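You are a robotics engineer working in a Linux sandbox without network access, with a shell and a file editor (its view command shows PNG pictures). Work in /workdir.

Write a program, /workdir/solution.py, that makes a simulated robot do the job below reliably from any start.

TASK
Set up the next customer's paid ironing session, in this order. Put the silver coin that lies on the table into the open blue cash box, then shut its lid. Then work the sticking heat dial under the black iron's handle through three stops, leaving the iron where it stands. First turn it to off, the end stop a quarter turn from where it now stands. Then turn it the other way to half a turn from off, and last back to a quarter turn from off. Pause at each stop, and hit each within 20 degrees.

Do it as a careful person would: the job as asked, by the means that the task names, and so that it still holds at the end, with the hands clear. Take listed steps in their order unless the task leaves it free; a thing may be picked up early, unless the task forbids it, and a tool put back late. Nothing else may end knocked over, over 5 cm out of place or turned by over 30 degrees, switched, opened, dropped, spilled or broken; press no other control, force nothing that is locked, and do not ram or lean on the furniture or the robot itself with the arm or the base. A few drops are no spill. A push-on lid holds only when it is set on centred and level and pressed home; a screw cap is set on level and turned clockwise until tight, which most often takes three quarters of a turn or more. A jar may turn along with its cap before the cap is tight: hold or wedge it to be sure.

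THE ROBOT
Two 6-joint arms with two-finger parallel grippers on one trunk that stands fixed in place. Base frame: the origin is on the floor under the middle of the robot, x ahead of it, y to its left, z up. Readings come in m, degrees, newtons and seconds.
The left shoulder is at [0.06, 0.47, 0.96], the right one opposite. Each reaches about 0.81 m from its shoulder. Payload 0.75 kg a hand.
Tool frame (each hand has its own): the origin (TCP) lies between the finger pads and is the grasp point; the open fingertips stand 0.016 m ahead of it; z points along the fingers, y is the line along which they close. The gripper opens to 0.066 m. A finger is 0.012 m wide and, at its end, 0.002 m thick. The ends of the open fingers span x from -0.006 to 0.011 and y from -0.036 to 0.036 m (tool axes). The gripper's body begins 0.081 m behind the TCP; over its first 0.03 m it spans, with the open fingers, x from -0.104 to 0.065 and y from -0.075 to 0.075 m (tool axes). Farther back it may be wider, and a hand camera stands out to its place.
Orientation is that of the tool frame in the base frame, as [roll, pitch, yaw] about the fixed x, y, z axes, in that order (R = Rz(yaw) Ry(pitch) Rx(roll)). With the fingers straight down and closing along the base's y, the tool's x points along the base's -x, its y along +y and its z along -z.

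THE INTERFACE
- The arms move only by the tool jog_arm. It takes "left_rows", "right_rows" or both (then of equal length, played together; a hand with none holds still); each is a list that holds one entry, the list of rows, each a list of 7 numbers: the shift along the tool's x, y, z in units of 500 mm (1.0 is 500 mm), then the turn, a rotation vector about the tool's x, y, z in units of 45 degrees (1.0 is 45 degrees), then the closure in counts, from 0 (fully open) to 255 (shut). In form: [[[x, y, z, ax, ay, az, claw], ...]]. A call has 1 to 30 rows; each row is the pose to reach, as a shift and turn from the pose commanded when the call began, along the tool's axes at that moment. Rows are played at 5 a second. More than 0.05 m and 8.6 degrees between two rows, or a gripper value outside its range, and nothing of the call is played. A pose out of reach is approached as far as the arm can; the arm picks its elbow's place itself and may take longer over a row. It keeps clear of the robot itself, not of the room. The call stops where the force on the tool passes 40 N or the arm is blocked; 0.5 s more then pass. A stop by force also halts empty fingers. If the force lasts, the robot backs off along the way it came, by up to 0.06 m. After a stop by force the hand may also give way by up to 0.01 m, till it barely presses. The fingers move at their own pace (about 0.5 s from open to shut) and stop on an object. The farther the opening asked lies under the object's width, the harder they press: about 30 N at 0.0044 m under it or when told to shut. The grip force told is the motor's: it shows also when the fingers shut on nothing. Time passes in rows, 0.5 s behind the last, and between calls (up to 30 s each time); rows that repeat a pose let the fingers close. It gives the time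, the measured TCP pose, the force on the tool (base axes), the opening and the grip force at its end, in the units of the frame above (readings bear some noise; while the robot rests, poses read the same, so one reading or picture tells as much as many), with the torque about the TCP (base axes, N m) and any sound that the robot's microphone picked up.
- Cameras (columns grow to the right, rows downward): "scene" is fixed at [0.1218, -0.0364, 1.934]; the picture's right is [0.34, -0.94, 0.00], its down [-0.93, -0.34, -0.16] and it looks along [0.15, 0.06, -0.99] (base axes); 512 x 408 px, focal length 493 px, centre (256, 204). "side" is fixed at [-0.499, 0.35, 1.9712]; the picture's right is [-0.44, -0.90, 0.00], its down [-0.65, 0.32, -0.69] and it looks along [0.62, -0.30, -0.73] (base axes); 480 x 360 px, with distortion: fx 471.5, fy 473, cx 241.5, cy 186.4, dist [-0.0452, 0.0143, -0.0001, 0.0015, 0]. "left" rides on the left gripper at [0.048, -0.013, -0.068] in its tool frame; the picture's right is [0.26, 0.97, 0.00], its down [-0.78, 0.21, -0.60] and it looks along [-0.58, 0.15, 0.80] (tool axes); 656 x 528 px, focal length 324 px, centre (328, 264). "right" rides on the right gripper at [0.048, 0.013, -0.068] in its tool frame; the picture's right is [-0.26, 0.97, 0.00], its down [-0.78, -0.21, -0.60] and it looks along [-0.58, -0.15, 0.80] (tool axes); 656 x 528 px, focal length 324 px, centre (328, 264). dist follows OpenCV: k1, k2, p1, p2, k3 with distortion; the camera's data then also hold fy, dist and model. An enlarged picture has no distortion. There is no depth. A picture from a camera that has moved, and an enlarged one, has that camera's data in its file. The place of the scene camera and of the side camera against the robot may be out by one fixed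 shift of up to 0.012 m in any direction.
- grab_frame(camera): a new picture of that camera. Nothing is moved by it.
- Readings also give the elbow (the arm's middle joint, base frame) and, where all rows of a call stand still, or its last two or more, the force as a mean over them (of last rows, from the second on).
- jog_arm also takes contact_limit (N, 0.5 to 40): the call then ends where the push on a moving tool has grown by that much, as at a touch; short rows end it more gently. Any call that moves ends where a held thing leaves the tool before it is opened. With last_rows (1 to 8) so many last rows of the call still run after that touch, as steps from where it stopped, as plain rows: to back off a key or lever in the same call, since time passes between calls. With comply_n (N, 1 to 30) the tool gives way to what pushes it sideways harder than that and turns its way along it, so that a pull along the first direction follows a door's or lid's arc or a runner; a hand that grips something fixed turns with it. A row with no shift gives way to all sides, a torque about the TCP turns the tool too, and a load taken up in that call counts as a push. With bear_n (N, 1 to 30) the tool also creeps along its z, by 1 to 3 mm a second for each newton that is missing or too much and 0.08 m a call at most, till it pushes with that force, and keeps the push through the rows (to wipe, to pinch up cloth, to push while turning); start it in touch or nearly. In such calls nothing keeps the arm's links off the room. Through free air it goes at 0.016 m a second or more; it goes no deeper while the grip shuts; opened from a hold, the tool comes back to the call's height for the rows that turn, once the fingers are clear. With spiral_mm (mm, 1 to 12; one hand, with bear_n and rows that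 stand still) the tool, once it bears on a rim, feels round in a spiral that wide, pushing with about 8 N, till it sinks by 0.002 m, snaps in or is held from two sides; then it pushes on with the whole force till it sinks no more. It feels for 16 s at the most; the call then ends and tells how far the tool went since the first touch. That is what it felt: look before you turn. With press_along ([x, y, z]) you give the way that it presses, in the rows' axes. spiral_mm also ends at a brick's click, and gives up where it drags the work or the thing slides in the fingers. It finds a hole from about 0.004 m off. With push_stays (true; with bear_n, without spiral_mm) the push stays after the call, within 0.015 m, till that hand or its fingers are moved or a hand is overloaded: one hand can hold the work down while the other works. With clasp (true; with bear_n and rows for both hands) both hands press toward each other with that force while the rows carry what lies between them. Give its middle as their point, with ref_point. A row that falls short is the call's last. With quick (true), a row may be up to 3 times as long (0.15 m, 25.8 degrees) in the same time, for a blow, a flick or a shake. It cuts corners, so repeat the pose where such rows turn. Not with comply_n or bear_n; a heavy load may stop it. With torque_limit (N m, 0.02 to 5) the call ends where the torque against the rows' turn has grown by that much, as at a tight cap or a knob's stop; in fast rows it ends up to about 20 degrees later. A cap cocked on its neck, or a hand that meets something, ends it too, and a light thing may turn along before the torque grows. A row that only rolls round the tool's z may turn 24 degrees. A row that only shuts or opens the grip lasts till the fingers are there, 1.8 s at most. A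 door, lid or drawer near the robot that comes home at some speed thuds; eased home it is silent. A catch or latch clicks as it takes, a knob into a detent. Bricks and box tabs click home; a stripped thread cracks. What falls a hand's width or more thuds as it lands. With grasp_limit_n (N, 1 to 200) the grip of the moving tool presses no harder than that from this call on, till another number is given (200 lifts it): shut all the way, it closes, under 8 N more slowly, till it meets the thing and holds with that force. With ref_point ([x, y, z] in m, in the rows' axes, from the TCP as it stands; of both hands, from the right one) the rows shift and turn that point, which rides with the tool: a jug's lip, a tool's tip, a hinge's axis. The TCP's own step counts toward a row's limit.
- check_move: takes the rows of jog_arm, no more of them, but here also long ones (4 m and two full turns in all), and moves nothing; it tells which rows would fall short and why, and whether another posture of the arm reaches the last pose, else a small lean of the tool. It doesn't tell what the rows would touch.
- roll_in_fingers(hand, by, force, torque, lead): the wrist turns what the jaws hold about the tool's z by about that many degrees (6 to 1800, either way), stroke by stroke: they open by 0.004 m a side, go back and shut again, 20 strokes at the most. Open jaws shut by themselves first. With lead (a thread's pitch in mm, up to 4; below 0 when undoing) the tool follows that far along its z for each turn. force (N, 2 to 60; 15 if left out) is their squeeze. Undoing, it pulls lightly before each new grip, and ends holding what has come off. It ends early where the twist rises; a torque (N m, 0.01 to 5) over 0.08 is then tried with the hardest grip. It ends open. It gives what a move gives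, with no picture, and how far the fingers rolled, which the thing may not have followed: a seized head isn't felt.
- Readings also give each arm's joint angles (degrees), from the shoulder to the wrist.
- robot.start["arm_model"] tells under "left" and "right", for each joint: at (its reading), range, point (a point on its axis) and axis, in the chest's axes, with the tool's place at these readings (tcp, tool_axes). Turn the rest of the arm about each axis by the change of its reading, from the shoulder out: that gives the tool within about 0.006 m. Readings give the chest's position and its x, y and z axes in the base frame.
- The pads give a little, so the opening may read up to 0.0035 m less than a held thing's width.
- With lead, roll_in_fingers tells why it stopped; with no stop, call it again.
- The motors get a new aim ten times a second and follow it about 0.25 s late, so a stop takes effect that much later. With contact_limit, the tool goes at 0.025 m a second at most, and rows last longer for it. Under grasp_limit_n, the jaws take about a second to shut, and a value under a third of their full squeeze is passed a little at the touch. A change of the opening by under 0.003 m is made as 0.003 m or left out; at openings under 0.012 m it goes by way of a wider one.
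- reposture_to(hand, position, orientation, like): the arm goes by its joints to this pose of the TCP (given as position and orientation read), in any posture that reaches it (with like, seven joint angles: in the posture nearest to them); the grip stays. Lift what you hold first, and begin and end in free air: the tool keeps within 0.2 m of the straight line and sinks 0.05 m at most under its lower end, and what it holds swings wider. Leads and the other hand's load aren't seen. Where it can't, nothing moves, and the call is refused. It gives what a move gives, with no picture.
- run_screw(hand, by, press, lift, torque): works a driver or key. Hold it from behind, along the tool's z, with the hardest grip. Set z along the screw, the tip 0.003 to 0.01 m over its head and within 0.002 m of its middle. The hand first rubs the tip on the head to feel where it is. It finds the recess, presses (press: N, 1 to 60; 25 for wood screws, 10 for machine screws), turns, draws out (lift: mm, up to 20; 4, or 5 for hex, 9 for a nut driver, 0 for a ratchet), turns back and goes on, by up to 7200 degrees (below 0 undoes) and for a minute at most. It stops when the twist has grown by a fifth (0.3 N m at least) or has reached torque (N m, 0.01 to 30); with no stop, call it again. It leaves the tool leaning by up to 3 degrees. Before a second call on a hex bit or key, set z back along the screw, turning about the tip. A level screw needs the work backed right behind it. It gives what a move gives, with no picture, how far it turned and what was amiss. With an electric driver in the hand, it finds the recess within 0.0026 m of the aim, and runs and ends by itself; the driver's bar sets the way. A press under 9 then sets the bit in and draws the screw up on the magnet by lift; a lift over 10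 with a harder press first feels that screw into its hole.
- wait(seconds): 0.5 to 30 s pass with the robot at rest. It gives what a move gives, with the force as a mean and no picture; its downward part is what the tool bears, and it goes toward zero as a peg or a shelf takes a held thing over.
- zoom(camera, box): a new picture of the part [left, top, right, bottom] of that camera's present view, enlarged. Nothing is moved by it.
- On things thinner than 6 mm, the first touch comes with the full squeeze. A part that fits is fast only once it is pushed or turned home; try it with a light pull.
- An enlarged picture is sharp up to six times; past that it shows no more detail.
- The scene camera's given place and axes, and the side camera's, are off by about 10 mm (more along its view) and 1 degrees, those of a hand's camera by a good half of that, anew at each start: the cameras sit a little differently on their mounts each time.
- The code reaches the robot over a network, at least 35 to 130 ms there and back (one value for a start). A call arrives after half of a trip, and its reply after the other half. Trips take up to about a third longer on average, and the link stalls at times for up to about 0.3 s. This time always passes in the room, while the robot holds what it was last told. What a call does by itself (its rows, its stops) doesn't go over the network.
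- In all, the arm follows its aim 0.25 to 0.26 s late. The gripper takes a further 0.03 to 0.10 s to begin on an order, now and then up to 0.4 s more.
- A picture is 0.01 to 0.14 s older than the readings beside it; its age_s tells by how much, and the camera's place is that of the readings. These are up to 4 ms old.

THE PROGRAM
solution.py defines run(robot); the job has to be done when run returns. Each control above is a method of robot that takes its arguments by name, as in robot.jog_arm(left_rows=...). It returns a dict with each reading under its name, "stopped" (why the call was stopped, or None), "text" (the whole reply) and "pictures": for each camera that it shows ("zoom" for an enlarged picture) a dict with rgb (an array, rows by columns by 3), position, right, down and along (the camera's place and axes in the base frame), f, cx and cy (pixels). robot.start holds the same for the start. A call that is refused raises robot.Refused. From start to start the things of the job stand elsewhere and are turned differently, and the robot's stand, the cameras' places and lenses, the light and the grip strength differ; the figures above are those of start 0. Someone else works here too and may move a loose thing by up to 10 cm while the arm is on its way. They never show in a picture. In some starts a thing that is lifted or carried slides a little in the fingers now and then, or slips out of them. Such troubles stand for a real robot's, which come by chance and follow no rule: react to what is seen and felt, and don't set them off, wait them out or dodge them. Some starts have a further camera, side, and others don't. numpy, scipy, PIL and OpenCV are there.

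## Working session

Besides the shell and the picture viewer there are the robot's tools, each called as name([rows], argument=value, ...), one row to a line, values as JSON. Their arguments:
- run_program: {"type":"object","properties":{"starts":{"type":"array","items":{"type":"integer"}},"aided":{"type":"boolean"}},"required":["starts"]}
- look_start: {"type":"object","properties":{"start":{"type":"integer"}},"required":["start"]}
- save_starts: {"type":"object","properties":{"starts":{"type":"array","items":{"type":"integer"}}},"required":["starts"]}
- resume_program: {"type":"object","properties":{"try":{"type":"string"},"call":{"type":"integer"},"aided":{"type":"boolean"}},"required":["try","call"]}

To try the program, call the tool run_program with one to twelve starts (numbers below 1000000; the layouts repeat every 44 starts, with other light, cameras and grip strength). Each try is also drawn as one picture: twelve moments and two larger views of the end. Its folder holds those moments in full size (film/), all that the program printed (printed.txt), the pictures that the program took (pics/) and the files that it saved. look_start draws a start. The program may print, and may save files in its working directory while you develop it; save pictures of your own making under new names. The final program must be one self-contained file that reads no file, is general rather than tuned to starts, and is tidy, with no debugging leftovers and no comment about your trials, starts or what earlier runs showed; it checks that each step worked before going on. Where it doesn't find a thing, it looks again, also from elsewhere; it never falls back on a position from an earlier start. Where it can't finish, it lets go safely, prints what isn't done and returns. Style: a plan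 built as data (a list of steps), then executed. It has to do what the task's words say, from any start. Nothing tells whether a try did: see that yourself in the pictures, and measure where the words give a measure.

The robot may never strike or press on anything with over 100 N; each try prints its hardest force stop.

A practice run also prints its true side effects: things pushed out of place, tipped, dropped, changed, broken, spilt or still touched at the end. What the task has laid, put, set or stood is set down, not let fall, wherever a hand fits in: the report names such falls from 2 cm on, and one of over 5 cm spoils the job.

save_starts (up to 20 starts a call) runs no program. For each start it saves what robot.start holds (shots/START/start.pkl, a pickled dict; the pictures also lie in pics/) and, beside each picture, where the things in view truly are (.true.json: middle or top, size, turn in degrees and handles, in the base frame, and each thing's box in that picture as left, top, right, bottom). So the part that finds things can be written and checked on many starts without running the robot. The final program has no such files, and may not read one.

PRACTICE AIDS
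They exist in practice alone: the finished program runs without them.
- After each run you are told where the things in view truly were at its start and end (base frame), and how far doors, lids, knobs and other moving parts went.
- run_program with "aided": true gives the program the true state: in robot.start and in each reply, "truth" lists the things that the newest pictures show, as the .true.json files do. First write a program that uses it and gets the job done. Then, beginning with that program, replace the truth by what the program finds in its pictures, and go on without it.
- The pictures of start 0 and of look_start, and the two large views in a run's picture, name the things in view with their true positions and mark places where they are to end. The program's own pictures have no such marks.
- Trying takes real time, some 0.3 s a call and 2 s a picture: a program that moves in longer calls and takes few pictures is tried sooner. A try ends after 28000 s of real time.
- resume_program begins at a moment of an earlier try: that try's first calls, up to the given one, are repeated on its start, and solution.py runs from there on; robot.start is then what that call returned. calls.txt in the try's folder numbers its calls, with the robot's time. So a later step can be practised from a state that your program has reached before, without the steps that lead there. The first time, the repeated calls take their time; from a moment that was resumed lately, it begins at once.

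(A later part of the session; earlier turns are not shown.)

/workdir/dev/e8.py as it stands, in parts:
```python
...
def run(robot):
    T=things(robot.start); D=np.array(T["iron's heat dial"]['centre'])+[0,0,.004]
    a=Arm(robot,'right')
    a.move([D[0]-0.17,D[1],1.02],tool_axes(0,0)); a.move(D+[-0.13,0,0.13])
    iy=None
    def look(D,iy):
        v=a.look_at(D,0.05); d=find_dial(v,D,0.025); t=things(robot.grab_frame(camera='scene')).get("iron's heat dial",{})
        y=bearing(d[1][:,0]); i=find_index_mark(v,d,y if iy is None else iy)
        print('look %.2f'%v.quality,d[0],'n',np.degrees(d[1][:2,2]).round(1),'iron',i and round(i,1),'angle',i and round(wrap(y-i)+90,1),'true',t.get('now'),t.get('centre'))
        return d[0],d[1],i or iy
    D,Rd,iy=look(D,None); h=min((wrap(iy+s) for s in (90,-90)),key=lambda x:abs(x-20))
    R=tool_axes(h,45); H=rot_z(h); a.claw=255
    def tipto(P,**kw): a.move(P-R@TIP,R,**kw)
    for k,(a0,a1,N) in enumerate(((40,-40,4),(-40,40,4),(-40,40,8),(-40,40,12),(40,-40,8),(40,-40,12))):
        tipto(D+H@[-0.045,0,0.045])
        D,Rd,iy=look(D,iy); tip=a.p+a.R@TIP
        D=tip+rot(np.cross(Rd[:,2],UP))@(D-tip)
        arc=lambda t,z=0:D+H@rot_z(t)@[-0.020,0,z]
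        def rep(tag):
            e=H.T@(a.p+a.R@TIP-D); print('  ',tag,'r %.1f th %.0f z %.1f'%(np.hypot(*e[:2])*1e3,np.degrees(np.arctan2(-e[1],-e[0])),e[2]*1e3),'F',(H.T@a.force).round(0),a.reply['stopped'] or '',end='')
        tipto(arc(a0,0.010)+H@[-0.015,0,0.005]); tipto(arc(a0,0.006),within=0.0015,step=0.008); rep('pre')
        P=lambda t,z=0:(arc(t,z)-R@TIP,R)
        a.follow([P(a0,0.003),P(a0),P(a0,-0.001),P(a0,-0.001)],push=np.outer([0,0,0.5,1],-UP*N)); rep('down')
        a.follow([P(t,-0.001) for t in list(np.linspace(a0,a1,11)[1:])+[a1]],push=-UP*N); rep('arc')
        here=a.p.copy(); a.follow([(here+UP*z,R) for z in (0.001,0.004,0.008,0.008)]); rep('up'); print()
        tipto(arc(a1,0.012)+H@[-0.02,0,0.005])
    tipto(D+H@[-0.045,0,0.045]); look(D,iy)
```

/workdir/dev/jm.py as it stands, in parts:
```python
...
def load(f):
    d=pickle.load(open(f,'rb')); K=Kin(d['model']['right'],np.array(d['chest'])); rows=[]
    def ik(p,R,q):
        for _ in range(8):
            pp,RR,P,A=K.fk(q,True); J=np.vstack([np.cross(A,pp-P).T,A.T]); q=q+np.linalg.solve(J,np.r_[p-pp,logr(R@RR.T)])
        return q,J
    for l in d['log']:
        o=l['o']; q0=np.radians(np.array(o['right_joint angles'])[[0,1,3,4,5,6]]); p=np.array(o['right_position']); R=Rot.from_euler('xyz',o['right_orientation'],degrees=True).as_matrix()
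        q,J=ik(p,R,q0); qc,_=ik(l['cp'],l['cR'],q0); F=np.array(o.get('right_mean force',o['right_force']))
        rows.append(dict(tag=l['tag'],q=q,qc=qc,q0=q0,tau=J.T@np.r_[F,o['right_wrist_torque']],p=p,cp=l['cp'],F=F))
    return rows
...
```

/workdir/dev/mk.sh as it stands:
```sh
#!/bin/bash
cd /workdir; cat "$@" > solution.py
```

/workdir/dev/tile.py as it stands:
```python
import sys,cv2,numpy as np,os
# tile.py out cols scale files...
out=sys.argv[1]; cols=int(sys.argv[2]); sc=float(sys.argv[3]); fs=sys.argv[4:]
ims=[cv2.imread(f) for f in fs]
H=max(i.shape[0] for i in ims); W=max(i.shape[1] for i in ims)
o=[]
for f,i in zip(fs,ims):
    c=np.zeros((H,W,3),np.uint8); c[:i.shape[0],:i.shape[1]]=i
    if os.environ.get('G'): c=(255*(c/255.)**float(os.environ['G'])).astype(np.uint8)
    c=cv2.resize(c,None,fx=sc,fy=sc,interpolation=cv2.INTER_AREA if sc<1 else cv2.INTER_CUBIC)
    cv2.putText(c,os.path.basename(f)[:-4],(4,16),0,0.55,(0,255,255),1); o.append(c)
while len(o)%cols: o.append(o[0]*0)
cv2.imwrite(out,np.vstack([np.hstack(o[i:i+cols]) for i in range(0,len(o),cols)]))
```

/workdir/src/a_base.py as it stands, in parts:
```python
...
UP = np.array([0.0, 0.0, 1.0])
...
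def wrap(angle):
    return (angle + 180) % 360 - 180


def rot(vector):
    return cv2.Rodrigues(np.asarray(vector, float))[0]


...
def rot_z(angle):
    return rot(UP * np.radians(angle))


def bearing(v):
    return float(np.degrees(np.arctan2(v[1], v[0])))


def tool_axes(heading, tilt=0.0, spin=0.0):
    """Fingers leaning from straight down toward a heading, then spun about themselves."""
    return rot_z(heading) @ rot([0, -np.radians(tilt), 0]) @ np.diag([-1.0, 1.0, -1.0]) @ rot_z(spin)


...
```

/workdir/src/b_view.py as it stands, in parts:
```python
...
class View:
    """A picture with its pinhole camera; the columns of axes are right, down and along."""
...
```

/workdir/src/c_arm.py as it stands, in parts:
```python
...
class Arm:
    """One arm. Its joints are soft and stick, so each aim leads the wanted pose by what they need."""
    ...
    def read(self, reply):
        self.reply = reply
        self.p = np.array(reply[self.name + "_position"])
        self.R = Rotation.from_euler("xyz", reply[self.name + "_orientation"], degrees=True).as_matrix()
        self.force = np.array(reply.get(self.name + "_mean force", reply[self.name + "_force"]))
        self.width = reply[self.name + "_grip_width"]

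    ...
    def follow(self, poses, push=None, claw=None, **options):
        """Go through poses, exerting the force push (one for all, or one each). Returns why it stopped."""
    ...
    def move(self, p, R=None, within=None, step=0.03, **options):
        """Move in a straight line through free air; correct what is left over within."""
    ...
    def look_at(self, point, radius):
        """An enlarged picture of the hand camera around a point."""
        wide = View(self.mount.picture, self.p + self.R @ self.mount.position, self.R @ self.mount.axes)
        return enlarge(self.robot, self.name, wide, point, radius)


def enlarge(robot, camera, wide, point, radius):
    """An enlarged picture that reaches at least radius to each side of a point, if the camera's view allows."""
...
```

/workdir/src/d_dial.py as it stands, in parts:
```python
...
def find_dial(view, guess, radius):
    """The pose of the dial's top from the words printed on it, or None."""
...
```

run_program(starts=[26,6,39], aided=true)

```text
start 26: the program ran to its end; ended at 81 s after 69 calls; force stops 0; side effects: none; picture: runs/015_start26/film.png
truly, at the start (base frame, m): coin middle [0.292, 0.035, 0.781], turned 87.0 degrees; cash box middle [0.399, 0.224, 0.806], turned 95.0 degrees; cash box lid middle [0.27, 0.212, 0.914], turned to 105.0 degrees (shut 0.0, open 105.0); iron's heat dial middle [0.545, -0.135, 0.832], turned to 90.0 degrees (shut 0.0, open 270.0); coin middle [0.399, 0.166, 0.785], turned 104.0 degrees
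truly, at the end (base frame, m): coin middle [0.292, 0.035, 0.781], turned 87.0 degrees; cash box middle [0.399, 0.224, 0.806], turned 95.0 degrees; cash box lid middle [0.27, 0.212, 0.914], turned to 105.0 degrees (shut 0.0, open 105.0); iron's heat dial middle [0.545, -0.135, 0.832], turned to 35.5 degrees (shut 0.0, open 270.0); iron middle [0.546, -0.12, 0.834], turned 88.0 degrees; coin middle [0.399, 0.166, 0.785], turned 104.0 degrees; maroon wrap middle [0.856, 0.092, 0.846], its own corners [[0.743, 0.265, 0.841], [0.742, -0.095, 0.842], [0.747, -0.089, 0.847], [0.747, 0.263, 0.846]], 29% lying open; green scarf middle [0.851, 0.095, 0.833], its own corners [[0.737, 0.266, 0.829], [0.736, -0.08, 0.83], [0.741, -0.077, 0.832], [0.742, 0.264, 0.832]], 28% lying open; striped towel middle [0.87, 0.093, 0.818], its own corners [[0.742, 0.271, 0.814], [0.742, -0.083, 0.815], [0.747, -0.084, 0.821], [0.747, 0.269, 0.82]], 27% lying open
truly, parts that move: cash box lid turns from 0 (shut) to 105 (open) degrees: 105 at the start, 105 to 105 on the way, 105 at the end; iron's heat dial turns from 0 (shut) to 270 (open) degrees: 90 at the start, 8.2 to 201.9 on the way, 35.5 at the end
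look 2.32 [ 0.5492 -0.1378  0.8365] n [-0.8  1.3] iron 88.9 angle 89.5 true 90.0 [0.545, -0.135, 0.832]
look 2.26 [ 0.55   -0.134   0.8388] n [-1.6  1.1] iron 88.9 angle 89.8 true 90.0 [0.545, -0.135, 0.832]
   pre r 19.5 th 41 z 6.4 F [-8. -7.  4.]    down r 19.6 th 43 z 0.5 F [-3. -3. 13.]    arc r 18.8 th -44 z 0.5 F [-10. -12.  10.]    up r 19.7 th -46 z 5.8 F [  0.   1. -10.] 
look 2.46 [ 0.5494 -0.1339  0.8391] n [-1.7  0.7] iron 88.9 angle 8.9 true 8.7 [0.545, -0.135, 0.832]
   pre r 19.9 th -40 z 7.0 F [0. 2. 6.]    down r 19.4 th -38 z 0.6 F [-0. -1. 10.]    arc r 20.9 th 31 z 0.3 F [10. 13. -1.]    up r 20.2 th 30 z 8.1 F [  1.  -0. -10.] 
look 2.33 [ 0.5495 -0.134   0.8388] n [-1.5  1.3] iron 88.9 angle 69.5 true 70.1 [0.545, -0.135, 0.832]
   pre r 21.0 th -41 z 5.8 F [3. 5. 3.]    down r 19.1 th -41 z 0.4 F [-3. -2. 18.]    arc r 19.3 th 26 z 0.5 F [ 9. 13.  7.]    up r 18.5 th 23 z 5.4 F [ 1. -1. -9.] 
look 2.95 [ 0.5502 -0.1337  0.8385] n [-1.7  1. ] iron 88.9 angle 132.6 true 132.9 [0.545, -0.135, 0.832]
   pre r 20.1 th -42 z 8.7 F [3. 2. 5.]    down r 18.7 th -39 z 0.9 F [-11. -12.  23.]    arc r 19.0 th 33 z 1.2 F [11. 14. 11.]    up r 19.5 th 34 z 7.5 F [ 0. -0. -9.] 
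look 2.91 [ 0.5498 -0.1333  0.8387] n [-1.6  0.9] iron 88.4 angle 201.9 true 201.7 [0.545, -0.135, 0.832]
   pre r 20.8 th 38 z 5.6 F [12. 14. -7.]    down r 20.7 th 40 z 0.7 F [-11. -10.  19.]    arc r 20.1 th -46 z 0.5 F [ -9. -11.  16.]    up r 20.9 th -49 z 7.7 F [ 5.  6. -7.] 
look 2.92 [ 0.5504 -0.1334  0.8387] n [-1.6  1.1] iron 88.9 angle 121.5 true 122.0 [0.545, -0.135, 0.832]
   pre r 19.8 th 40 z 6.8 F [-3. -1.  4.]    down r 20.2 th 43 z 0.8 F [-13. -12.  26.]    arc r 18.7 th -50 z 0.6 F [-11. -13.  22.]    up r 20.1 th -52 z 3.8 F [  2.   3. -10.] 
look 2.90 [ 0.5498 -0.1335  0.8391] n [-1.4  1. ] iron 88.4 angle 35.5 true 35.5 [0.545, -0.135, 0.832]

start 6: the program ran to its end; ended at 78 s after 69 calls; force stops 2, the hardest at 40 N; side effects: none; picture: runs/015_start6/film.png
truly, at the start (base frame, m): coin middle [0.455, -0.124, 0.781], turned -100.0 degrees; cash box middle [0.44, 0.16, 0.806], turned 29.0 degrees; cash box lid middle [0.377, 0.273, 0.914], turned to 105.0 degrees (shut 0.0, open 105.0); iron's heat dial middle [0.644, -0.172, 0.832], turned to 90.0 degrees (shut 0.0, open 270.0); coin middle [0.387, 0.136, 0.785], turned 38.0 degrees
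truly, at the end (base frame, m): coin middle [0.455, -0.124, 0.781], turned -100.0 degrees; cash box middle [0.44, 0.16, 0.806], turned 29.0 degrees; cash box lid middle [0.377, 0.273, 0.914], turned to 105.0 degrees (shut 0.0, open 105.0); iron's heat dial middle [0.648, -0.17, 0.832], turned to 101.2 degrees (shut 0.0, open 270.0); iron middle [0.646, -0.185, 0.834], turned -97.0 degrees; coin middle [0.387, 0.136, 0.785], turned 38.0 degrees; maroon wrap middle [0.906, 0.042, 0.846], its own corners [[0.793, 0.215, 0.841], [0.792, -0.145, 0.842], [0.797, -0.139, 0.847], [0.797, 0.213, 0.846]], 29% lying open; green scarf middle [0.901, 0.045, 0.833], its own corners [[0.787, 0.215, 0.829], [0.786, -0.13, 0.83], [0.791, -0.128, 0.832], [0.792, 0.214, 0.832]], 28% lying open; striped towel middle [0.92, 0.043, 0.818], its own corners [[0.792, 0.221, 0.814], [0.792, -0.133, 0.815], [0.797, -0.134, 0.821], [0.797, 0.219, 0.82]], 27% lying open; cream shawl middle [0.929, 0.06, 0.865], its own corners [[0.807, 0.215, 0.863], [0.805, -0.094, 0.863], [0.81, -0.092, 0.869], [0.812, 0.213, 0.869]], 28% lying open; navy towel middle [0.932, 0.053, 0.794], its own corners [[0.807, 0.228, 0.791], [0.808, -0.117, 0.79], [0.813, -0.117, 0.797], [0.812, 0.226, 0.797]], 28% lying open
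truly, parts that move: cash box lid turns from 0 (shut) to 105 (open) degrees: 105 at the start, 105 to 105 on the way, 105 at the end; iron's heat dial turns from 0 (shut) to 270 (open) degrees: 90 at the start, 9.8 to 196.1 on the way, 101.2 at the end
look 2.32 [ 0.6458 -0.1828  0.8339] n [0.8 0.7] iron -100.2 angle 89.5 true 90.0 [0.644, -0.172, 0.832]
look 2.20 [ 0.647  -0.1744  0.836 ] n [-0.1 -1.4] iron -99.2 angle 89.6 true 90.0 [0.644, -0.172, 0.832]
   pre r 18.9 th 37 z 6.8 F [-15. -18.   3.]    down r 20.2 th 44 z 1.0 F [-2. -2.  9.]    arc r 18.1 th -41 z 0.9 F [-16. -17.   8.]    up r 17.1 th -40 z 5.4 F [ -1.   1. -10.] 
look 2.29 [ 0.6468 -0.1747  0.8359] n [-0.1 -1.4] iron -99.7 angle 11.4 true 11.3 [0.644, -0.172, 0.832]
   pre r 20.5 th -42 z 6.3 F [6. 8. 3.]    down r 19.8 th -42 z 0.9 F [ -8. -11.  10.]    arc r 20.4 th 29 z 0.8 F [12. 17.  0.]    up r 19.0 th 26 z 8.5 F [-2. -2. -9.] 
look 2.17 [ 0.647  -0.1746  0.8355] n [-0.2 -1.4] iron -99.2 angle 74.2 true 74.5 [0.644, -0.172, 0.832]
   pre r 20.9 th -40 z 5.4 F [19. 22. -6.]    down r 21.1 th -42 z 1.2 F [-14. -16.  18.]    arc r 21.6 th 17 z 1.2 F [ 8. 16.  7.]    up r 23.2 th 9 z 6.9 F [-1. -3. -9.] 
look 2.71 [ 0.647  -0.1749  0.8356] n [-0.4 -1.3] iron -99.2 angle 130.4 true 130.8 [0.644, -0.172, 0.832]
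   pre r 20.2 th -41 z 7.2 F [ -7. -10.   4.]    down r 18.2 th -35 z 1.6 F [-15. -14.  23.]    arc r 19.8 th 37 z 1.5 F [18. 21.  9.]    up r 20.4 th 39 z 9.2 F [ 3.  4. -7.] 
look 2.27 [ 0.6479 -0.1749  0.8358] n [-0.2 -1.5] iron -99.2 angle 195.6 true 195.7 [0.645, -0.172, 0.832]
   pre r 19.7 th 39 z 6.5 F [-15. -15.   2.]    down r 20.2 th 42 z 1.0 F [-18. -18.  18.]    arc r 18.7 th -44 z 0.9 F [-14. -17.  15.]    up r 19.1 th -43 z 8.9 F [ -2.  -1. -10.] 
look 2.71 [ 0.6487 -0.1744  0.8356] n [-0.3 -1.3] iron -99.2 angle 116.4 true 116.8 [0.645, -0.172, 0.832]
   pre r 21.2 th 42 z 5.9 F [-15. -16.   3.]    down r 19.5 th 42 z 1.1 F [5. 7. 1.] stopped in row 4 (right hand): the force on the tool passed its limit at 40 N (the readings are from after the stop); the commanded pose is now the measured one   arc r 18.0 th 24 z 1.3 F [ 3.  7. -1.] stopped in row 4 (right hand): the force on the tool passed its limit at 40 N (the readings are from after the stop); the commanded pose is now the measured one   up r 18.2 th 24 z 6.8 F [ 1.  2. -9.] 
look 2.40 [ 0.6509 -0.1727  0.8359] n [-0.2 -1.4] iron -98.7 angle 100.6 true 101.2 [0.648, -0.17, 0.832]

start 39: the program ran to its end; ended at 84 s after 72 calls; force stops 0; side effects: none; picture: runs/015_start39/film.png
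truly, at the start (base frame, m): coin middle [0.366, -0.04, 0.781], turned 81.0 degrees; cash box middle [0.403, 0.137, 0.806], turned 5.0 degrees; cash box lid middle [0.391, 0.266, 0.914], turned to 105.0 degrees (shut 0.0, open 105.0); iron's heat dial middle [0.605, -0.197, 0.832], turned to 90.0 degrees (shut 0.0, open 270.0); coin middle [0.345, 0.137, 0.785], turned 15.0 degrees
truly, at the end (base frame, m): coin middle [0.366, -0.04, 0.781], turned 81.0 degrees; cash box middle [0.403, 0.137, 0.806], turned 5.0 degrees; cash box lid middle [0.391, 0.266, 0.914], turned to 105.0 degrees (shut 0.0, open 105.0); iron's heat dial middle [0.608, -0.197, 0.832], turned to 13.7 degrees (shut 0.0, open 270.0); iron middle [0.609, -0.212, 0.834], turned -83.0 degrees; coin middle [0.345, 0.137, 0.785], turned 15.0 degrees; maroon wrap middle [0.906, 0.042, 0.846], its own corners [[0.793, 0.215, 0.841], [0.792, -0.145, 0.842], [0.797, -0.139, 0.847], [0.797, 0.213, 0.846]], 29% lying open; green scarf middle [0.901, 0.045, 0.833], its own corners [[0.787, 0.215, 0.829], [0.786, -0.13, 0.83], [0.791, -0.128, 0.832], [0.792, 0.214, 0.832]], 28% lying open
truly, parts that move: cash box lid turns from 0 (shut) to 105 (open) degrees: 105 at the start, 105 to 105 on the way, 105 at the end; iron's heat dial turns from 0 (shut) to 270 (open) degrees: 90 at the start, 13.6 to 90 on the way, 13.7 at the end
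look 2.36 [ 0.5969 -0.1927  0.8291] n [ 2.9 -4.2] iron -85.3 angle 89.5 true 90.0 [0.605, -0.197, 0.832]
look 2.42 [ 0.6056 -0.2153  0.8284] n [ 2.2 -3.1] iron -87.8 angle 89.7 true 90.0 [0.605, -0.197, 0.832]
   pre r 20.0 th 42 z 6.3 F [2. 3. 1.]    down r 18.4 th 37 z 1.9 F [-7. -4. 12.]    arc r 19.6 th -48 z 1.4 F [-10.  -7.  11.]    up r 20.4 th -49 z 6.3 F [ 1. -2. -8.] 
look 2.32 [ 0.6073 -0.2154  0.8303] n [ 2.  -3.2] iron -87.8 angle 89.4 true 90.0 [0.605, -0.197, 0.832]
   pre r 20.5 th -42 z 7.4 F [3. 1. 3.]    down r 18.1 th -39 z 0.9 F [-10.  -4.  13.]    arc r 18.0 th 50 z 1.7 F [-9. -2. 13.]    up r 18.2 th 55 z 3.6 F [  5.   2. -10.] 
look 2.34 [ 0.6073 -0.215   0.8305] n [ 2.1 -3.3] iron -87.8 angle 89.7 true 90.0 [0.605, -0.197, 0.832]
   pre r 20.7 th -44 z 9.3 F [-13.  -8.   3.]    down r 20.0 th -43 z 0.8 F [-11.  -5.  18.]    arc r 15.7 th 38 z 1.3 F [-9. -4. 17.]    up r 14.3 th 35 z 6.3 F [ -2.  -1. -10.] 
look 2.33 [ 0.6077 -0.2155  0.8303] n [ 2.  -3.2] iron -87.3 angle 89.2 true 90.0 [0.605, -0.197, 0.832]
   pre r 21.0 th -42 z 7.9 F [-14.  -7.   3.]    down r 19.9 th -47 z 0.9 F [-12.  -6.  23.]    arc r 16.7 th 38 z 1.3 F [-13.  -4.  22.]    up r 15.6 th 36 z 9.2 F [-1. -1. -9.] 
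look 2.33 [ 0.6082 -0.2153  0.8303] n [ 2.1 -3.2] iron -87.3 angle 89.3 true 90.0 [0.606, -0.197, 0.832]
   pre r 20.8 th 38 z 1.7 F [-2. -3.  5.]    down r 18.9 th 44 z 1.5 F [-7. -1. 18.]    arc r 17.4 th -52 z 0.9 F [-9. -6. 16.]    up r 17.4 th -53 z 3.1 F [  3.  -1. -11.] 
look 2.35 [ 0.6084 -0.2148  0.8307] n [ 2.  -3.4] iron -87.8 angle 13.7 true 13.6 [0.606, -0.197, 0.832]
   pre r 18.7 th 37 z 7.3 F [-3. -3.  4.]    down r 20.3 th 41 z 0.7 F [-10.  -2.  23.]    arc r 19.1 th -47 z 0.5 F [-11.  -8.  21.]    up r 20.0 th -48 z 5.3 F [-0. -2. -9.] 
look 2.38 [ 0.6098 -0.2153  0.8307] n [ 2.  -3.3] iron -87.3 angle 13.8 true 13.7 [0.608, -0.197, 0.832]
```

```bash
cd /workdir; ls runs/015_start39/film; python - <<'E'
s=open('/workdir/dev/e8.py').read()
s=s.replace("push=np.outer([0,0,0.5,1],-UP*N)); rep('down')","push=np.outer([0,0,0.5,1],-UP*N)); rep('down'); a.look_at(D,0.05)")
s=s.replace("push=-UP*N); rep('arc')","push=-UP*N); rep('arc'); a.look_at(D,0.05)")
s=s.replace("((40,-40,4),(-40,40,4),(-40,40,8),(-40,40,12),(40,-40,8),(40,-40,12))","((40,-40,4),(-40,40,8),(40,-40,8))")
open('/workdir/dev/e8.py','w').write(s)
E
dev/mk.sh src/[a-d]_*.py dev/e8.py
```

```text
00_0s.png
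01_7s.png
02_19s.png
03_25s.png
04_32s.png
05_43s.png
06_51s.png
07_58s.png
08_69s.png
09_71s.png
10_82s.png
11_84s.png
```

run_program(starts=[39], aided=true)

```text
start 39: the program ran to its end; ended at 45 s after 45 calls; force stops 0; side effects: none; picture: runs/016_start39/film.png
truly, at the start (base frame, m): coin middle [0.366, -0.04, 0.781], turned 81.0 degrees; cash box middle [0.403, 0.137, 0.806], turned 5.0 degrees; cash box lid middle [0.391, 0.266, 0.914], turned to 105.0 degrees (shut 0.0, open 105.0); iron's heat dial middle [0.605, -0.197, 0.832], turned to 90.0 degrees (shut 0.0, open 270.0); coin middle [0.345, 0.137, 0.785], turned 15.0 degrees
truly, at the end (base frame, m): coin middle [0.366, -0.04, 0.781], turned 81.0 degrees; cash box middle [0.403, 0.137, 0.806], turned 5.0 degrees; cash box lid middle [0.391, 0.266, 0.914], turned to 105.0 degrees (shut 0.0, open 105.0); iron's heat dial middle [0.606, -0.197, 0.832], turned to 90.0 degrees (shut 0.0, open 270.0); iron middle [0.608, -0.212, 0.834], turned -84.0 degrees; coin middle [0.345, 0.137, 0.785], turned 15.0 degrees; maroon wrap middle [0.906, 0.042, 0.846], its own corners [[0.793, 0.215, 0.841], [0.792, -0.145, 0.842], [0.797, -0.139, 0.847], [0.797, 0.213, 0.846]], 29% lying open; green scarf middle [0.901, 0.045, 0.833], its own corners [[0.787, 0.215, 0.829], [0.786, -0.13, 0.83], [0.791, -0.128, 0.832], [0.792, 0.214, 0.832]], 28% lying open; striped towel middle [0.92, 0.043, 0.818], its own corners [[0.792, 0.221, 0.814], [0.792, -0.133, 0.815], [0.797, -0.134, 0.821], [0.797, 0.219, 0.82]], 27% lying open
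truly, parts that move: cash box lid turns from 0 (shut) to 105 (open) degrees: 105 at the start, 105 to 105 on the way, 105 at the end; iron's heat dial turns from 0 (shut) to 270 (open) degrees: 90 at the start, 90 to 90 on the way, 90 at the end
look 2.37 [ 0.5969 -0.1923  0.8292] n [ 2.9 -4.2] iron -85.3 angle 89.5 true 90.0 [0.605, -0.197, 0.832]
look 2.41 [ 0.6055 -0.2155  0.8284] n [ 2.2 -3.1] iron -88.3 angle 90.0 true 90.0 [0.605, -0.197, 0.832]
   pre r 20.0 th 43 z 5.8 F [ 9.  7. -3.]    down r 18.9 th 35 z 1.9 F [-9. -5. 13.]    arc r 20.3 th -49 z 1.6 F [-10.  -6.  11.]    up r 21.1 th -55 z 6.7 F [ 5.  2. -8.] 
look 2.31 [ 0.6074 -0.2154  0.8307] n [ 2.  -3.2] iron -87.8 angle 89.4 true 90.0 [0.605, -0.197, 0.832]
   pre r 20.5 th -44 z 7.4 F [-9. -5.  4.]    down r 19.3 th -41 z 0.7 F [-7. -3. 18.]    arc r 16.5 th 45 z 1.1 F [-11.  -4.  16.]    up r 15.3 th 41 z 6.2 F [ -1.  -1. -10.] 
look 2.34 [ 0.6078 -0.2144  0.8307] n [ 2.1 -3.2] iron -87.8 angle 89.4 true 90.0 [0.606, -0.197, 0.832]
   pre r 18.8 th 37 z 8.9 F [-11.  -3.   4.]    down r 18.8 th 38 z 1.4 F [-9. -3. 15.]    arc r 20.3 th -55 z 0.7 F [-10.  -6.  13.]    up r 23.2 th -59 z 5.6 F [  4.   1. -11.] 
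look 2.33 [ 0.608  -0.215   0.8301] n [ 2.1 -3.2] iron -87.8 angle 89.5 true 90.0 [0.606, -0.197, 0.832]
```

```bash
cd /workdir; G=0.6 python dev/tile.py dev/t.png 3 0.9 $(ls runs/016_start39/pics/*zoom.png | head -10 | tail -9)
```

```text
(no output)
```

View /workdir/dev/t.png

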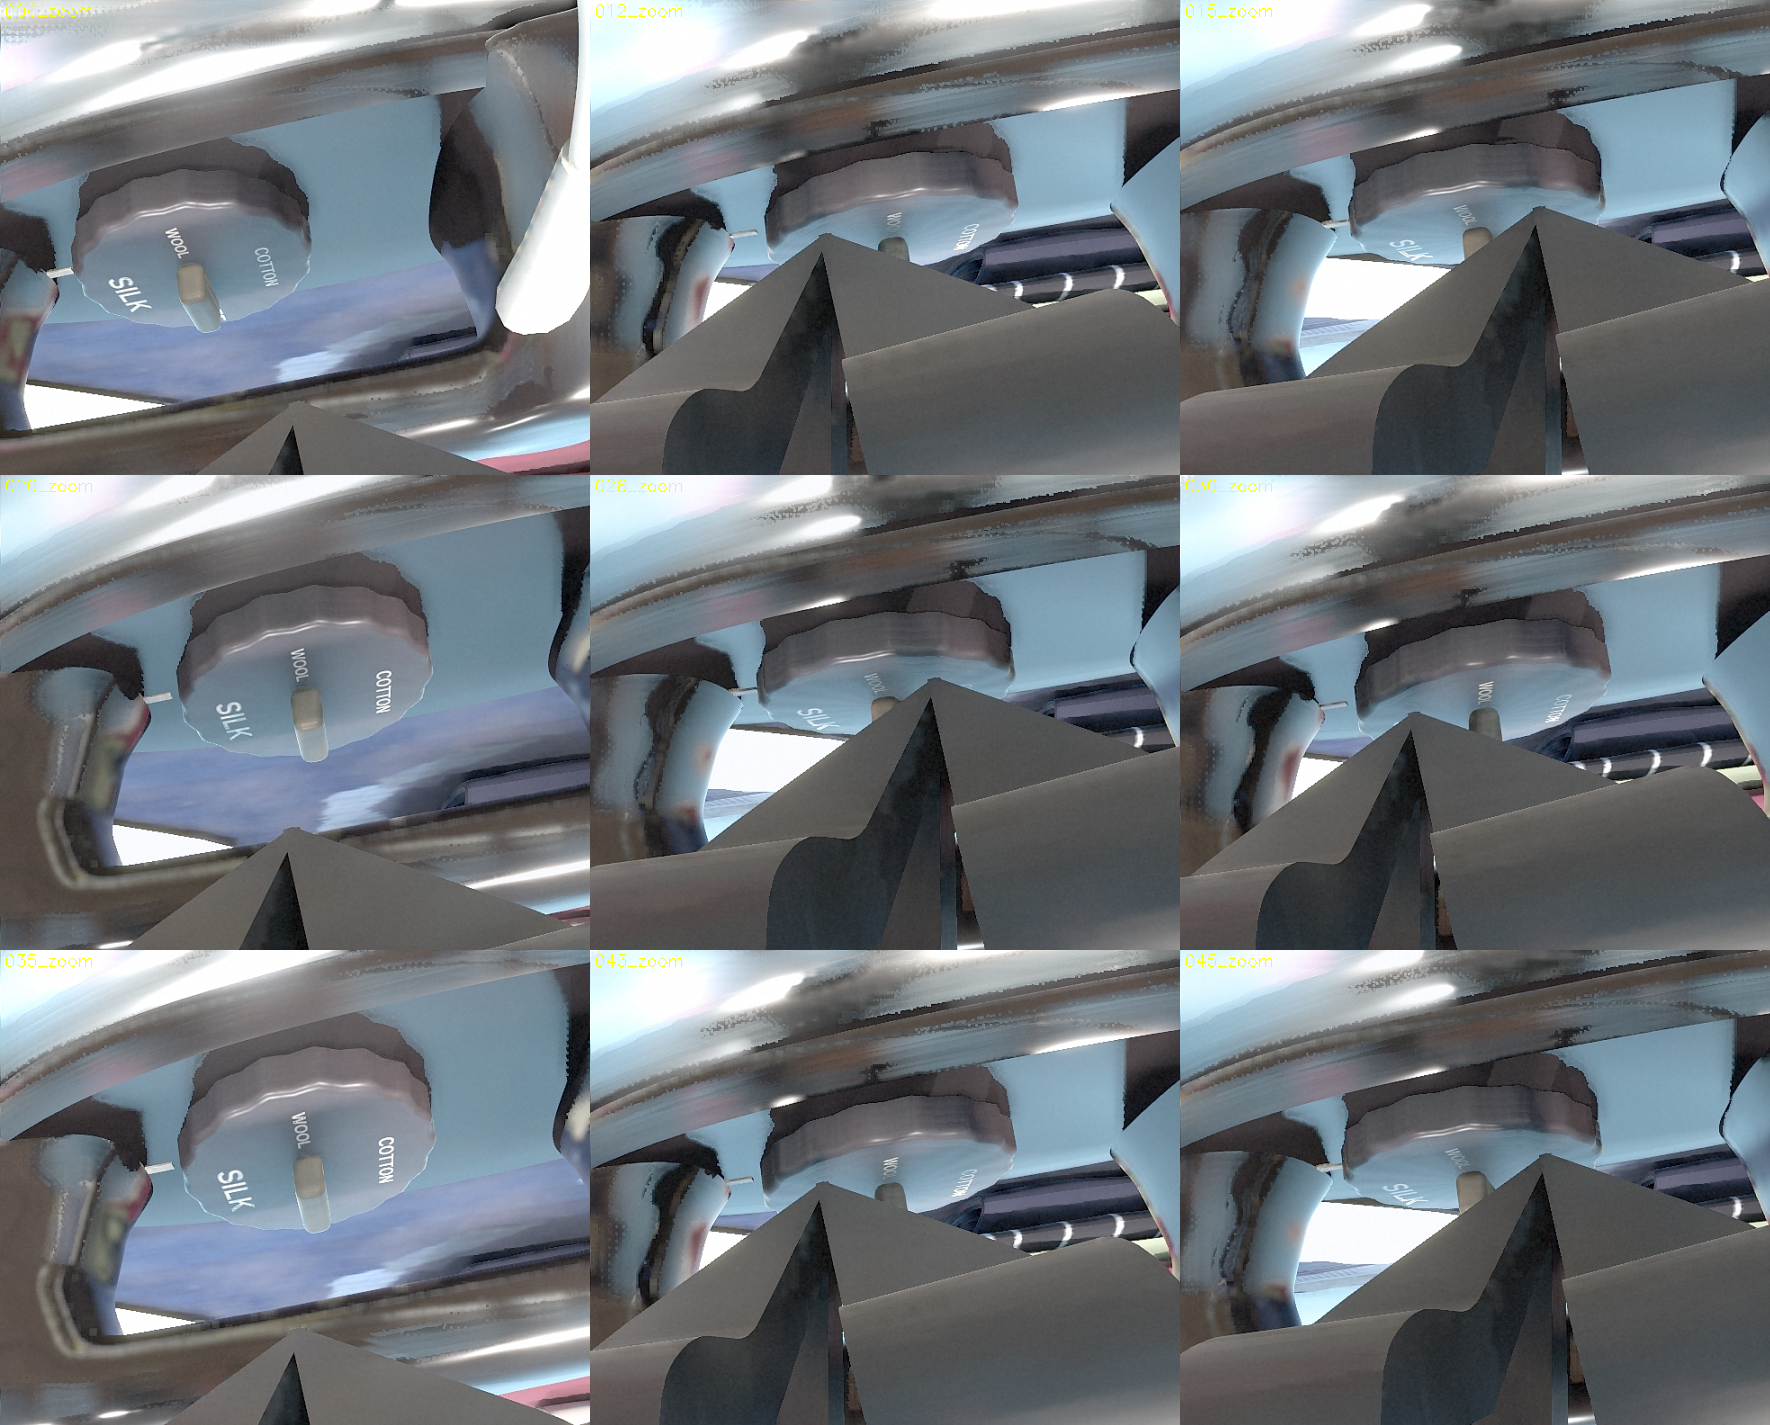

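```bash
cd /workdir; cat > dev/e9.py <<'E'
np.set_printoptions(precision=4,suppress=True,linewidth=160)
def things(o):
    T={}
    for t in o['truth']: T.setdefault(t['name'],t)
    return T
TIP=np.array([0.008,0,0.016])
CASES=[dict(roll=0),dict(roll=8),dict(roll=-8),dict(tilt=35),dict(tilt=53),dict(claw=225),dict(r=0.016),dict(r=0.023),dict(head=20),dict(head=-20)]
def run(robot):
    T=things(robot.start); D=np.array(T["iron's heat dial"]['centre'])+[0,0,.004]
    a=Arm(robot,'right')
    a.move([D[0]-0.17,D[1],1.02],tool_axes(0,0)); a.move(D+[-0.13,0,0.13])
    def now(): return things(a.reply).get("iron's heat dial",{}).get('now')
    def look(D):
        v=a.look_at(D,0.05); return find_dial(v,D,0.025)
    D,Rd=look(D); h=min((wrap(bearing(Rd[:,0])+s) for s in (90,-90)),key=lambda x:abs(x-20))
    H=rot_z(h)
    for c in CASES:
        R=rot(H[:,0]*np.radians(c.get('roll',0)))@tool_axes(h+c.get('head',0),c.get('tilt',45)); a.claw=c.get('claw',255); N=6
        def tipto(P,**kw): a.move(P-R@TIP,R,**kw)
        tipto(D+H@[-0.045,0,0.045])
        D,Rd=look(D); tip=a.p+a.R@TIP
        D=tip+rot(np.cross(Rd[:,2],UP))@(D-tip)
        arc=lambda t,z=0:D+H@rot_z(t)@[-c.get('r',0.020),0,z]
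        az=rot_z(bearing(a.p-a.hand*a.R[:,2]-a.shoulder))
        def rep(tag):
            e=H.T@(a.p+a.R@TIP-D); print(' ',tag,'r %.0f th %.0f z %.1f'%(np.hypot(*e[:2])*1e3,np.degrees(np.arctan2(-e[1],-e[0])),e[2]*1e3),'F',(az.T@a.force).round(0),now(),a.reply['stopped'] or '',end='')
        a0,a1=(30,-30)
        tipto(arc(a0,0.010)+H@[-0.015,0,0.005]); tipto(arc(a0,0.006),within=0.0015,step=0.008); print(c,end='')
        P=lambda t,z=0:(arc(t,z)-R@TIP,R)
        a.follow([P(a0,0.003),P(a0),P(a0,-0.001),P(a0,-0.001)],push=np.outer([0,0,0.5,1],-UP*N)); rep('down')
        a.follow([P(t,-0.001) for t in list(np.linspace(a0,a1,9)[1:])+[a1]],push=-UP*N); rep('arc')
        a.follow([P(t,-0.001) for t in list(np.linspace(a1,a0,9)[1:])+[a0]],push=-UP*N); rep('back')
        here=a.p.copy(); a.follow([(here+UP*z,R) for z in (0.001,0.004,0.008,0.008)]); print()
        tipto(arc(a0,0.012)+H@[-0.02,0,0.005])
E
dev/mk.sh src/[a-d]_*.py dev/e9.py
```

```text
(no output)
```

run_program(starts=[39], aided=true)

```text
start 39: the program ran to its end; ended at 151 s after 111 calls; force stops 0; side effects: none; picture: runs/017_start39/film.png
truly, at the start (base frame, m): coin middle [0.366, -0.04, 0.781], turned 81.0 degrees; cash box middle [0.403, 0.137, 0.806], turned 5.0 degrees; cash box lid middle [0.391, 0.266, 0.914], turned to 105.0 degrees (shut 0.0, open 105.0); iron's heat dial middle [0.605, -0.197, 0.832], turned to 90.0 degrees (shut 0.0, open 270.0); coin middle [0.345, 0.137, 0.785], turned 15.0 degrees
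truly, at the end (base frame, m): coin middle [0.366, -0.04, 0.781], turned 81.0 degrees; cash box middle [0.403, 0.137, 0.806], turned 5.0 degrees; cash box lid middle [0.391, 0.266, 0.914], turned to 105.0 degrees (shut 0.0, open 105.0); iron's heat dial middle [0.607, -0.197, 0.832], turned to 89.7 degrees (shut 0.0, open 270.0); iron middle [0.609, -0.212, 0.834], turned -83.0 degrees; coin middle [0.345, 0.137, 0.785], turned 15.0 degrees; maroon wrap middle [0.906, 0.042, 0.846], its own corners [[0.793, 0.215, 0.841], [0.792, -0.145, 0.842], [0.797, -0.139, 0.847], [0.797, 0.213, 0.846]], 29% lying open; green scarf middle [0.901, 0.045, 0.833], its own corners [[0.787, 0.215, 0.829], [0.786, -0.13, 0.83], [0.791, -0.128, 0.832], [0.792, 0.214, 0.832]], 28% lying open; striped towel middle [0.92, 0.043, 0.818], its own corners [[0.792, 0.221, 0.814], [0.792, -0.133, 0.815], [0.797, -0.134, 0.821], [0.797, 0.219, 0.82]], 27% lying open
truly, parts that move: cash box lid turns from 0 (shut) to 105 (open) degrees: 105 at the start, 105 to 105 on the way, 105 at the end; iron's heat dial turns from 0 (shut) to 270 (open) degrees: 90 at the start, 33.2 to 90.1 on the way, 89.7 at the end
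{'roll': 0}  down r 19 th 29 z 1.7 F [-10.   2.  15.] 90.0   arc r 19 th -40 z 1.4 F [-11.  -1.  13.] 90.0   back r 18 th 26 z 2.0 F [-6.  1. 11.] 90.0 
{'roll': 8}  down r 18 th 21 z 1.7 F [-11.   1.  15.] 90.1   arc r 20 th -46 z 1.3 F [-11.  -1.  12.] 90.1   back r 16 th 15 z 1.5 F [-6.  2. 11.] 90.1 
{'roll': -8}  down r 19 th 32 z 1.6 F [-2. -0. 16.] 89.3   arc r 19 th -35 z 1.3 F [-12.  -1.  12.] 89.3   back r 19 th 24 z 1.6 F [4. 1. 8.] 89.3 
{'tilt': 35}  down r 21 th 34 z 0.6 F [-12.  -0.  16.] 89.5   arc r 19 th -33 z 0.3 F [-15.   0.  15.] 33.2   back r 20 th 23 z 0.6 F [ 5.  3. 14.] 80.6 
{'tilt': 53}  down r 19 th 22 z 1.9 F [-6. -1. 13.] 80.9   arc r 22 th -37 z 1.5 F [-10.  -1.  11.] 80.9   back r 19 th 19 z 1.4 F [2. 1. 6.] 80.9 
{'claw': 225}  down r 19 th 32 z 1.4 F [-0.  0. 13.] 81.0   arc r 19 th -38 z 1.2 F [-11.  -1.  12.] 80.9   back r 19 th 23 z 1.4 F [-1.  1.  9.] 81.0 
{'r': 0.016}  down r 16 th 32 z 0.8 F [-8. -0. 12.] 81.0   arc r 10 th 15 z 0.8 F [-17.  -4.  11.] 74.1   back r 17 th 31 z 0.9 F [4. 1. 9.] 73.3 
{'r': 0.023}  down r 23 th 31 z 1.0 F [-6.  2. 13.] 73.3   arc r 21 th -31 z 0.9 F [-13.  -2.  10.] 73.3   back r 24 th 30 z 1.0 F [-4.  2.  6.] 73.3 
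{'head': 20}  down r 21 th 33 z 0.7 F [-4. -1. 17.] 73.5   arc r 20 th -33 z 0.6 F [-11.  -1.  11.] 59.9   back r 19 th 23 z 0.8 F [-9.  2. 13.] 89.7 
{'head': -20}  down r 18 th 31 z 1.6 F [-11.   2.  14.] 89.7   arc r 17 th -36 z 1.2 F [-13.  -0.  12.] 89.7   back r 19 th 31 z 1.3 F [12.  1.  4.] 89.7
```

```bash
cd /workdir; cat > dev/e10.py <<'E'
np.set_printoptions(precision=4,suppress=True,linewidth=160)
TIP=np.array([0.008,0,0.016])
def run(robot):
    a=Arm(robot,'right'); a.claw=255; C=np.array([0.40,-0.40,0.78]); h=bearing(C-a.shoulder); H=rot_z(h)
    a.move(C+UP*0.1,tool_axes(h,0))
    for tilt in (-30,-15,0,8,15,25,30,35,40,45,50):
        R=tool_axes(h,tilt); P=lambda y,z:(C+H@[0,y,z]-R@TIP,R)
        a.move(*P(0,0.03))
        a.follow([P(0,z) for z in np.linspace(0.028,-0.02,13)],push=np.zeros(3))
        z0=(a.p+a.R@TIP)[2]-0.78
        a.follow([P(0,z0)]*2,push=-UP*8); z0=(a.p+a.R@TIP)[2]-0.78; out=[]
        for y0,y1 in ((0,0.025),(0.025,-0.01)):
            a.follow([P(y,z0) for y in list(np.linspace(y0,y1,6)[1:])+[y1]],push=-UP*8); out+=[(H.T@a.force).round(1),round((H.T@(a.p+a.R@TIP-C))[1]*1e3,1)]
        print(tilt,'z %.1f'%(z0*1e3),*out,a.reply['stopped'] or '')
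        a.move(a.p+UP*0.03)
E
dev/mk.sh src/[a-d]_*.py dev/e10.py
```

```text
(no output)
```

run_program(starts=[39,26], aided=true)

```text
start 39: the program ran to its end; ended at 114 s after 67 calls; force stops 11, the hardest at 59 N; side effects: none; picture: runs/018_start39/film.png
truly, at the start (base frame, m): coin middle [0.366, -0.04, 0.781], turned 81.0 degrees; cash box middle [0.403, 0.137, 0.806], turned 5.0 degrees; cash box lid middle [0.391, 0.266, 0.914], turned to 105.0 degrees (shut 0.0, open 105.0); iron's heat dial middle [0.605, -0.197, 0.832], turned to 90.0 degrees (shut 0.0, open 270.0); coin middle [0.345, 0.137, 0.785], turned 15.0 degrees
truly, at the end (base frame, m): coin middle [0.366, -0.04, 0.781], turned 81.0 degrees; cash box middle [0.403, 0.137, 0.806], turned 5.0 degrees; cash box lid middle [0.391, 0.266, 0.914], turned to 105.0 degrees (shut 0.0, open 105.0); iron's heat dial middle [0.605, -0.197, 0.832], turned to 90.0 degrees (shut 0.0, open 270.0); iron middle [0.606, -0.212, 0.834], turned -84.0 degrees; coin middle [0.345, 0.137, 0.785], turned 15.0 degrees; cream trousers middle [0.603, -0.67, 0.775], its own corners (two of the hem, then the upper outer ends) [[0.236, -0.904, 0.754], [0.349, -1.093, 0.754], [0.978, -0.334, 0.782], [0.845, -0.227, 0.786]], the middle of its top edge [0.911, -0.281, 0.791], 56% lying open
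truly, parts that move: cash box lid turns from 0 (shut) to 105 (open) degrees: 105 at the start, 105 to 105 on the way, 105 at the end; iron's heat dial turns from 0 (shut) to 270 (open) degrees: 90 at the start, 90 to 90 on the way, 90 at the end
-30 z 6.0 [-21.1 -15.1  17.3] 5.1 [-5.6  9.7 13.1] 3.9 
-15 z 3.0 [-15.   -7.2   8. ] 16.3 [-3.   1.   4.8] -8.1 
0 z -0.1 [-11.4 -12.9  11.7] 12.6 [-8.6  9.8  8.7] -1.3 
8 z 0.0 [-11.3  -9.5   7.6] 17.7 [-6.2  0.8  2.3] -8.2 
15 z 0.3 [-11.5  -8.2   8.6] 16.4 [-8.2  3.9  4. ] -6.0 
25 z -0.1 [ -9.7 -12.5  10.7] 12.7 [-7.5 10.5  7.1] 2.3 
30 z 0.1 [ -9.3 -18.9  17.9] 8.1 [-4.1 10.3  9.1] 0.2 
35 z 0.1 [-11.6 -20.8  22.8] 9.9 [-5.5 16.1 14.2] 3.9 
40 z 0.1 [ -4.7 -20.8  19.3] 9.0 [ 0.8 14.  17.3] 2.6 
45 z -0.0 [ -6.1 -22.3  19.3] 5.9 [-6.2 17.4  8.8] 3.2 
50 z -0.0 [-12.1 -19.7  19.6] 6.9 [-5.6 14.  11. ] 2.8

start 26: the program ran to its end; ended at 115 s after 67 calls; force stops 11, the hardest at 60 N; side effects: none; picture: runs/018_start26/film.png
truly, at the start (base frame, m): coin middle [0.292, 0.035, 0.781], turned 87.0 degrees; cash box middle [0.399, 0.224, 0.806], turned 95.0 degrees; cash box lid middle [0.27, 0.212, 0.914], turned to 105.0 degrees (shut 0.0, open 105.0); iron's heat dial middle [0.545, -0.135, 0.832], turned to 90.0 degrees (shut 0.0, open 270.0); coin middle [0.399, 0.166, 0.785], turned 104.0 degrees
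truly, at the end (base frame, m): coin middle [0.292, 0.035, 0.781], turned 87.0 degrees; cash box middle [0.399, 0.224, 0.806], turned 95.0 degrees; cash box lid middle [0.27, 0.212, 0.914], turned to 105.0 degrees (shut 0.0, open 105.0); iron's heat dial middle [0.545, -0.135, 0.832], turned to 90.0 degrees (shut 0.0, open 270.0); cream trousers middle [0.553, -0.62, 0.775], its own corners (two of the hem, then the upper outer ends) [[0.186, -0.854, 0.754], [0.299, -1.042, 0.754], [0.928, -0.284, 0.782], [0.795, -0.177, 0.786]], the middle of its top edge [0.861, -0.231, 0.791], 56% lying open; iron middle [0.545, -0.12, 0.834], turned 88.0 degrees; coin middle [0.399, 0.166, 0.785], turned 104.0 degrees; iron cord middle [0.636, -0.739, 0.662]
truly, parts that move: cash box lid turns from 0 (shut) to 105 (open) degrees: 105 at the start, 105 to 105 on the way, 105 at the end; iron's heat dial turns from 0 (shut) to 270 (open) degrees: 90 at the start, 90 to 90 on the way, 90 at the end
-30 z 6.7 [-14.6 -13.4  14.1] 7.4 [-8.1 10.9 14.1] 5.0 
-15 z 3.1 [-11.  -11.   10.7] 11.5 [-9.   7.   8.9] -0.5 
0 z -0.2 [ -6.3 -10.1  10. ] 15.2 [-1.7 11.5 11.6] 1.5 
8 z -0.6 [-7.4 -6.4  6.2] 19.2 [-7.1  5.6  5.9] -5.6 
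15 z -0.6 [-8.7 -5.5  5.5] 20.6 [-9.7  2.1  5. ] -8.6 
25 z -1.1 [ -9.3 -13.5   8.7] 13.2 [-7.2  9.1  8.1] -0.8 
30 z -1.6 [-5.1 -6.8  7.4] 19.7 [-4.6  3.3  7.1] -7.1 
35 z -1.5 [-6.  -5.2  7.8] 21.5 [-7.1  4.   9.4] -6.4 
40 z -2.0 [ -4.9 -15.2  12.9] 12.2 [-7.1 15.7 17.9] 1.6 
45 z -2.0 [ -8.  -17.1  11.4] 10.7 [-6.4 14.9 16.7] 3.1 
50 z -2.4 [ -8.8 -14.7   9.9] 11.8 [-5.8 12.2 11.9] 1.0
```

```bash
cd /workdir; cat > dev/e9.py <<'E'
np.set_printoptions(precision=4,suppress=True,linewidth=160)
def things(o):
    T={}
    for t in o['truth']: T.setdefault(t['name'],t)
    return T
TIP=np.array([0.008,0,0.016])
CASES=[dict(roll=0)]
def run(robot):
    T=things(robot.start); D=np.array(T["iron's heat dial"]['centre'])+[0,0,.004]
    a=Arm(robot,'right'); l=Arm(robot,'left')
    a.move([D[0]-0.17,D[1],1.02],tool_axes(0,0)); a.move(D+[-0.13,0,0.13])
    def now(): return things(a.reply).get("iron's heat dial",{}).get('now')
    def look(D):
        v=a.look_at(D,0.05); return find_dial(v,D,0.025)
    D,Rd=look(D); h=min((wrap(bearing(Rd[:,0])+s) for s in (90,-90)),key=lambda x:abs(x-20))
    H=rot_z(h)
    for c in CASES:
        R=rot(H[:,0]*np.radians(c.get('roll',0)))@tool_axes(h+c.get('head',0),c.get('tilt',45)); a.claw=c.get('claw',255); N=6
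        def tipto(P,**kw): a.move(P-R@TIP,R,**kw)
        tipto(D+H@[-0.045,0,0.045])
        D,Rd=look(D); tip=a.p+a.R@TIP
        D=tip+rot(np.cross(Rd[:,2],UP))@(D-tip)
        arc=lambda t,z=0:D+H@rot_z(t)@[-c.get('r',0.020),0,z]
        az=rot_z(bearing(a.p-a.hand*a.R[:,2]-a.shoulder))
        def rep(tag):
            e=H.T@(a.p+a.R@TIP-D); print(' ',tag,'r %.0f th %.0f z %.1f'%(np.hypot(*e[:2])*1e3,np.degrees(np.arctan2(-e[1],-e[0])),e[2]*1e3),'F',(az.T@a.force).round(1),'T',(H.T@a.reply['right_wrist_torque']).round(2),now(),a.reply['stopped'] or '')
        a0,a1=(30,-30)
        tipto(arc(a0,0.010)+H@[-0.015,0,0.005]); tipto(arc(a0,0.006),within=0.0015,step=0.008); rep('pre')
        P=lambda t,z=0:(arc(t,z)-R@TIP,R)
        a.follow([P(a0,0.003),P(a0),P(a0,-0.001),P(a0,-0.001)],push=np.outer([0,0,0.5,1],-UP*N)); rep('down')
        for cam in ('scene','side'):
            w=View(robot.start['pictures'][cam]); enlarge(robot,cam,w,D+[-0.06,0,0.03],0.16)
        a.look(); a.look_at(a.p+a.R@TIP,0.015)
        for t in (20,10,0,-10,-20,-30):
            a.follow([P(t+5,-0.001),P(t,-0.001),P(t,-0.001)],push=-UP*N); rep('arc')
        a.look_at(a.p+a.R@TIP,0.015)
        here=a.p.copy(); a.follow([(here+UP*z,R) for z in (0.001,0.004,0.008,0.008)]); print()
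        tipto(arc(a0,0.012)+H@[-0.02,0,0.005])
E
dev/mk.sh src/[a-d]_*.py dev/e9.py
```

```text
(no output)
```

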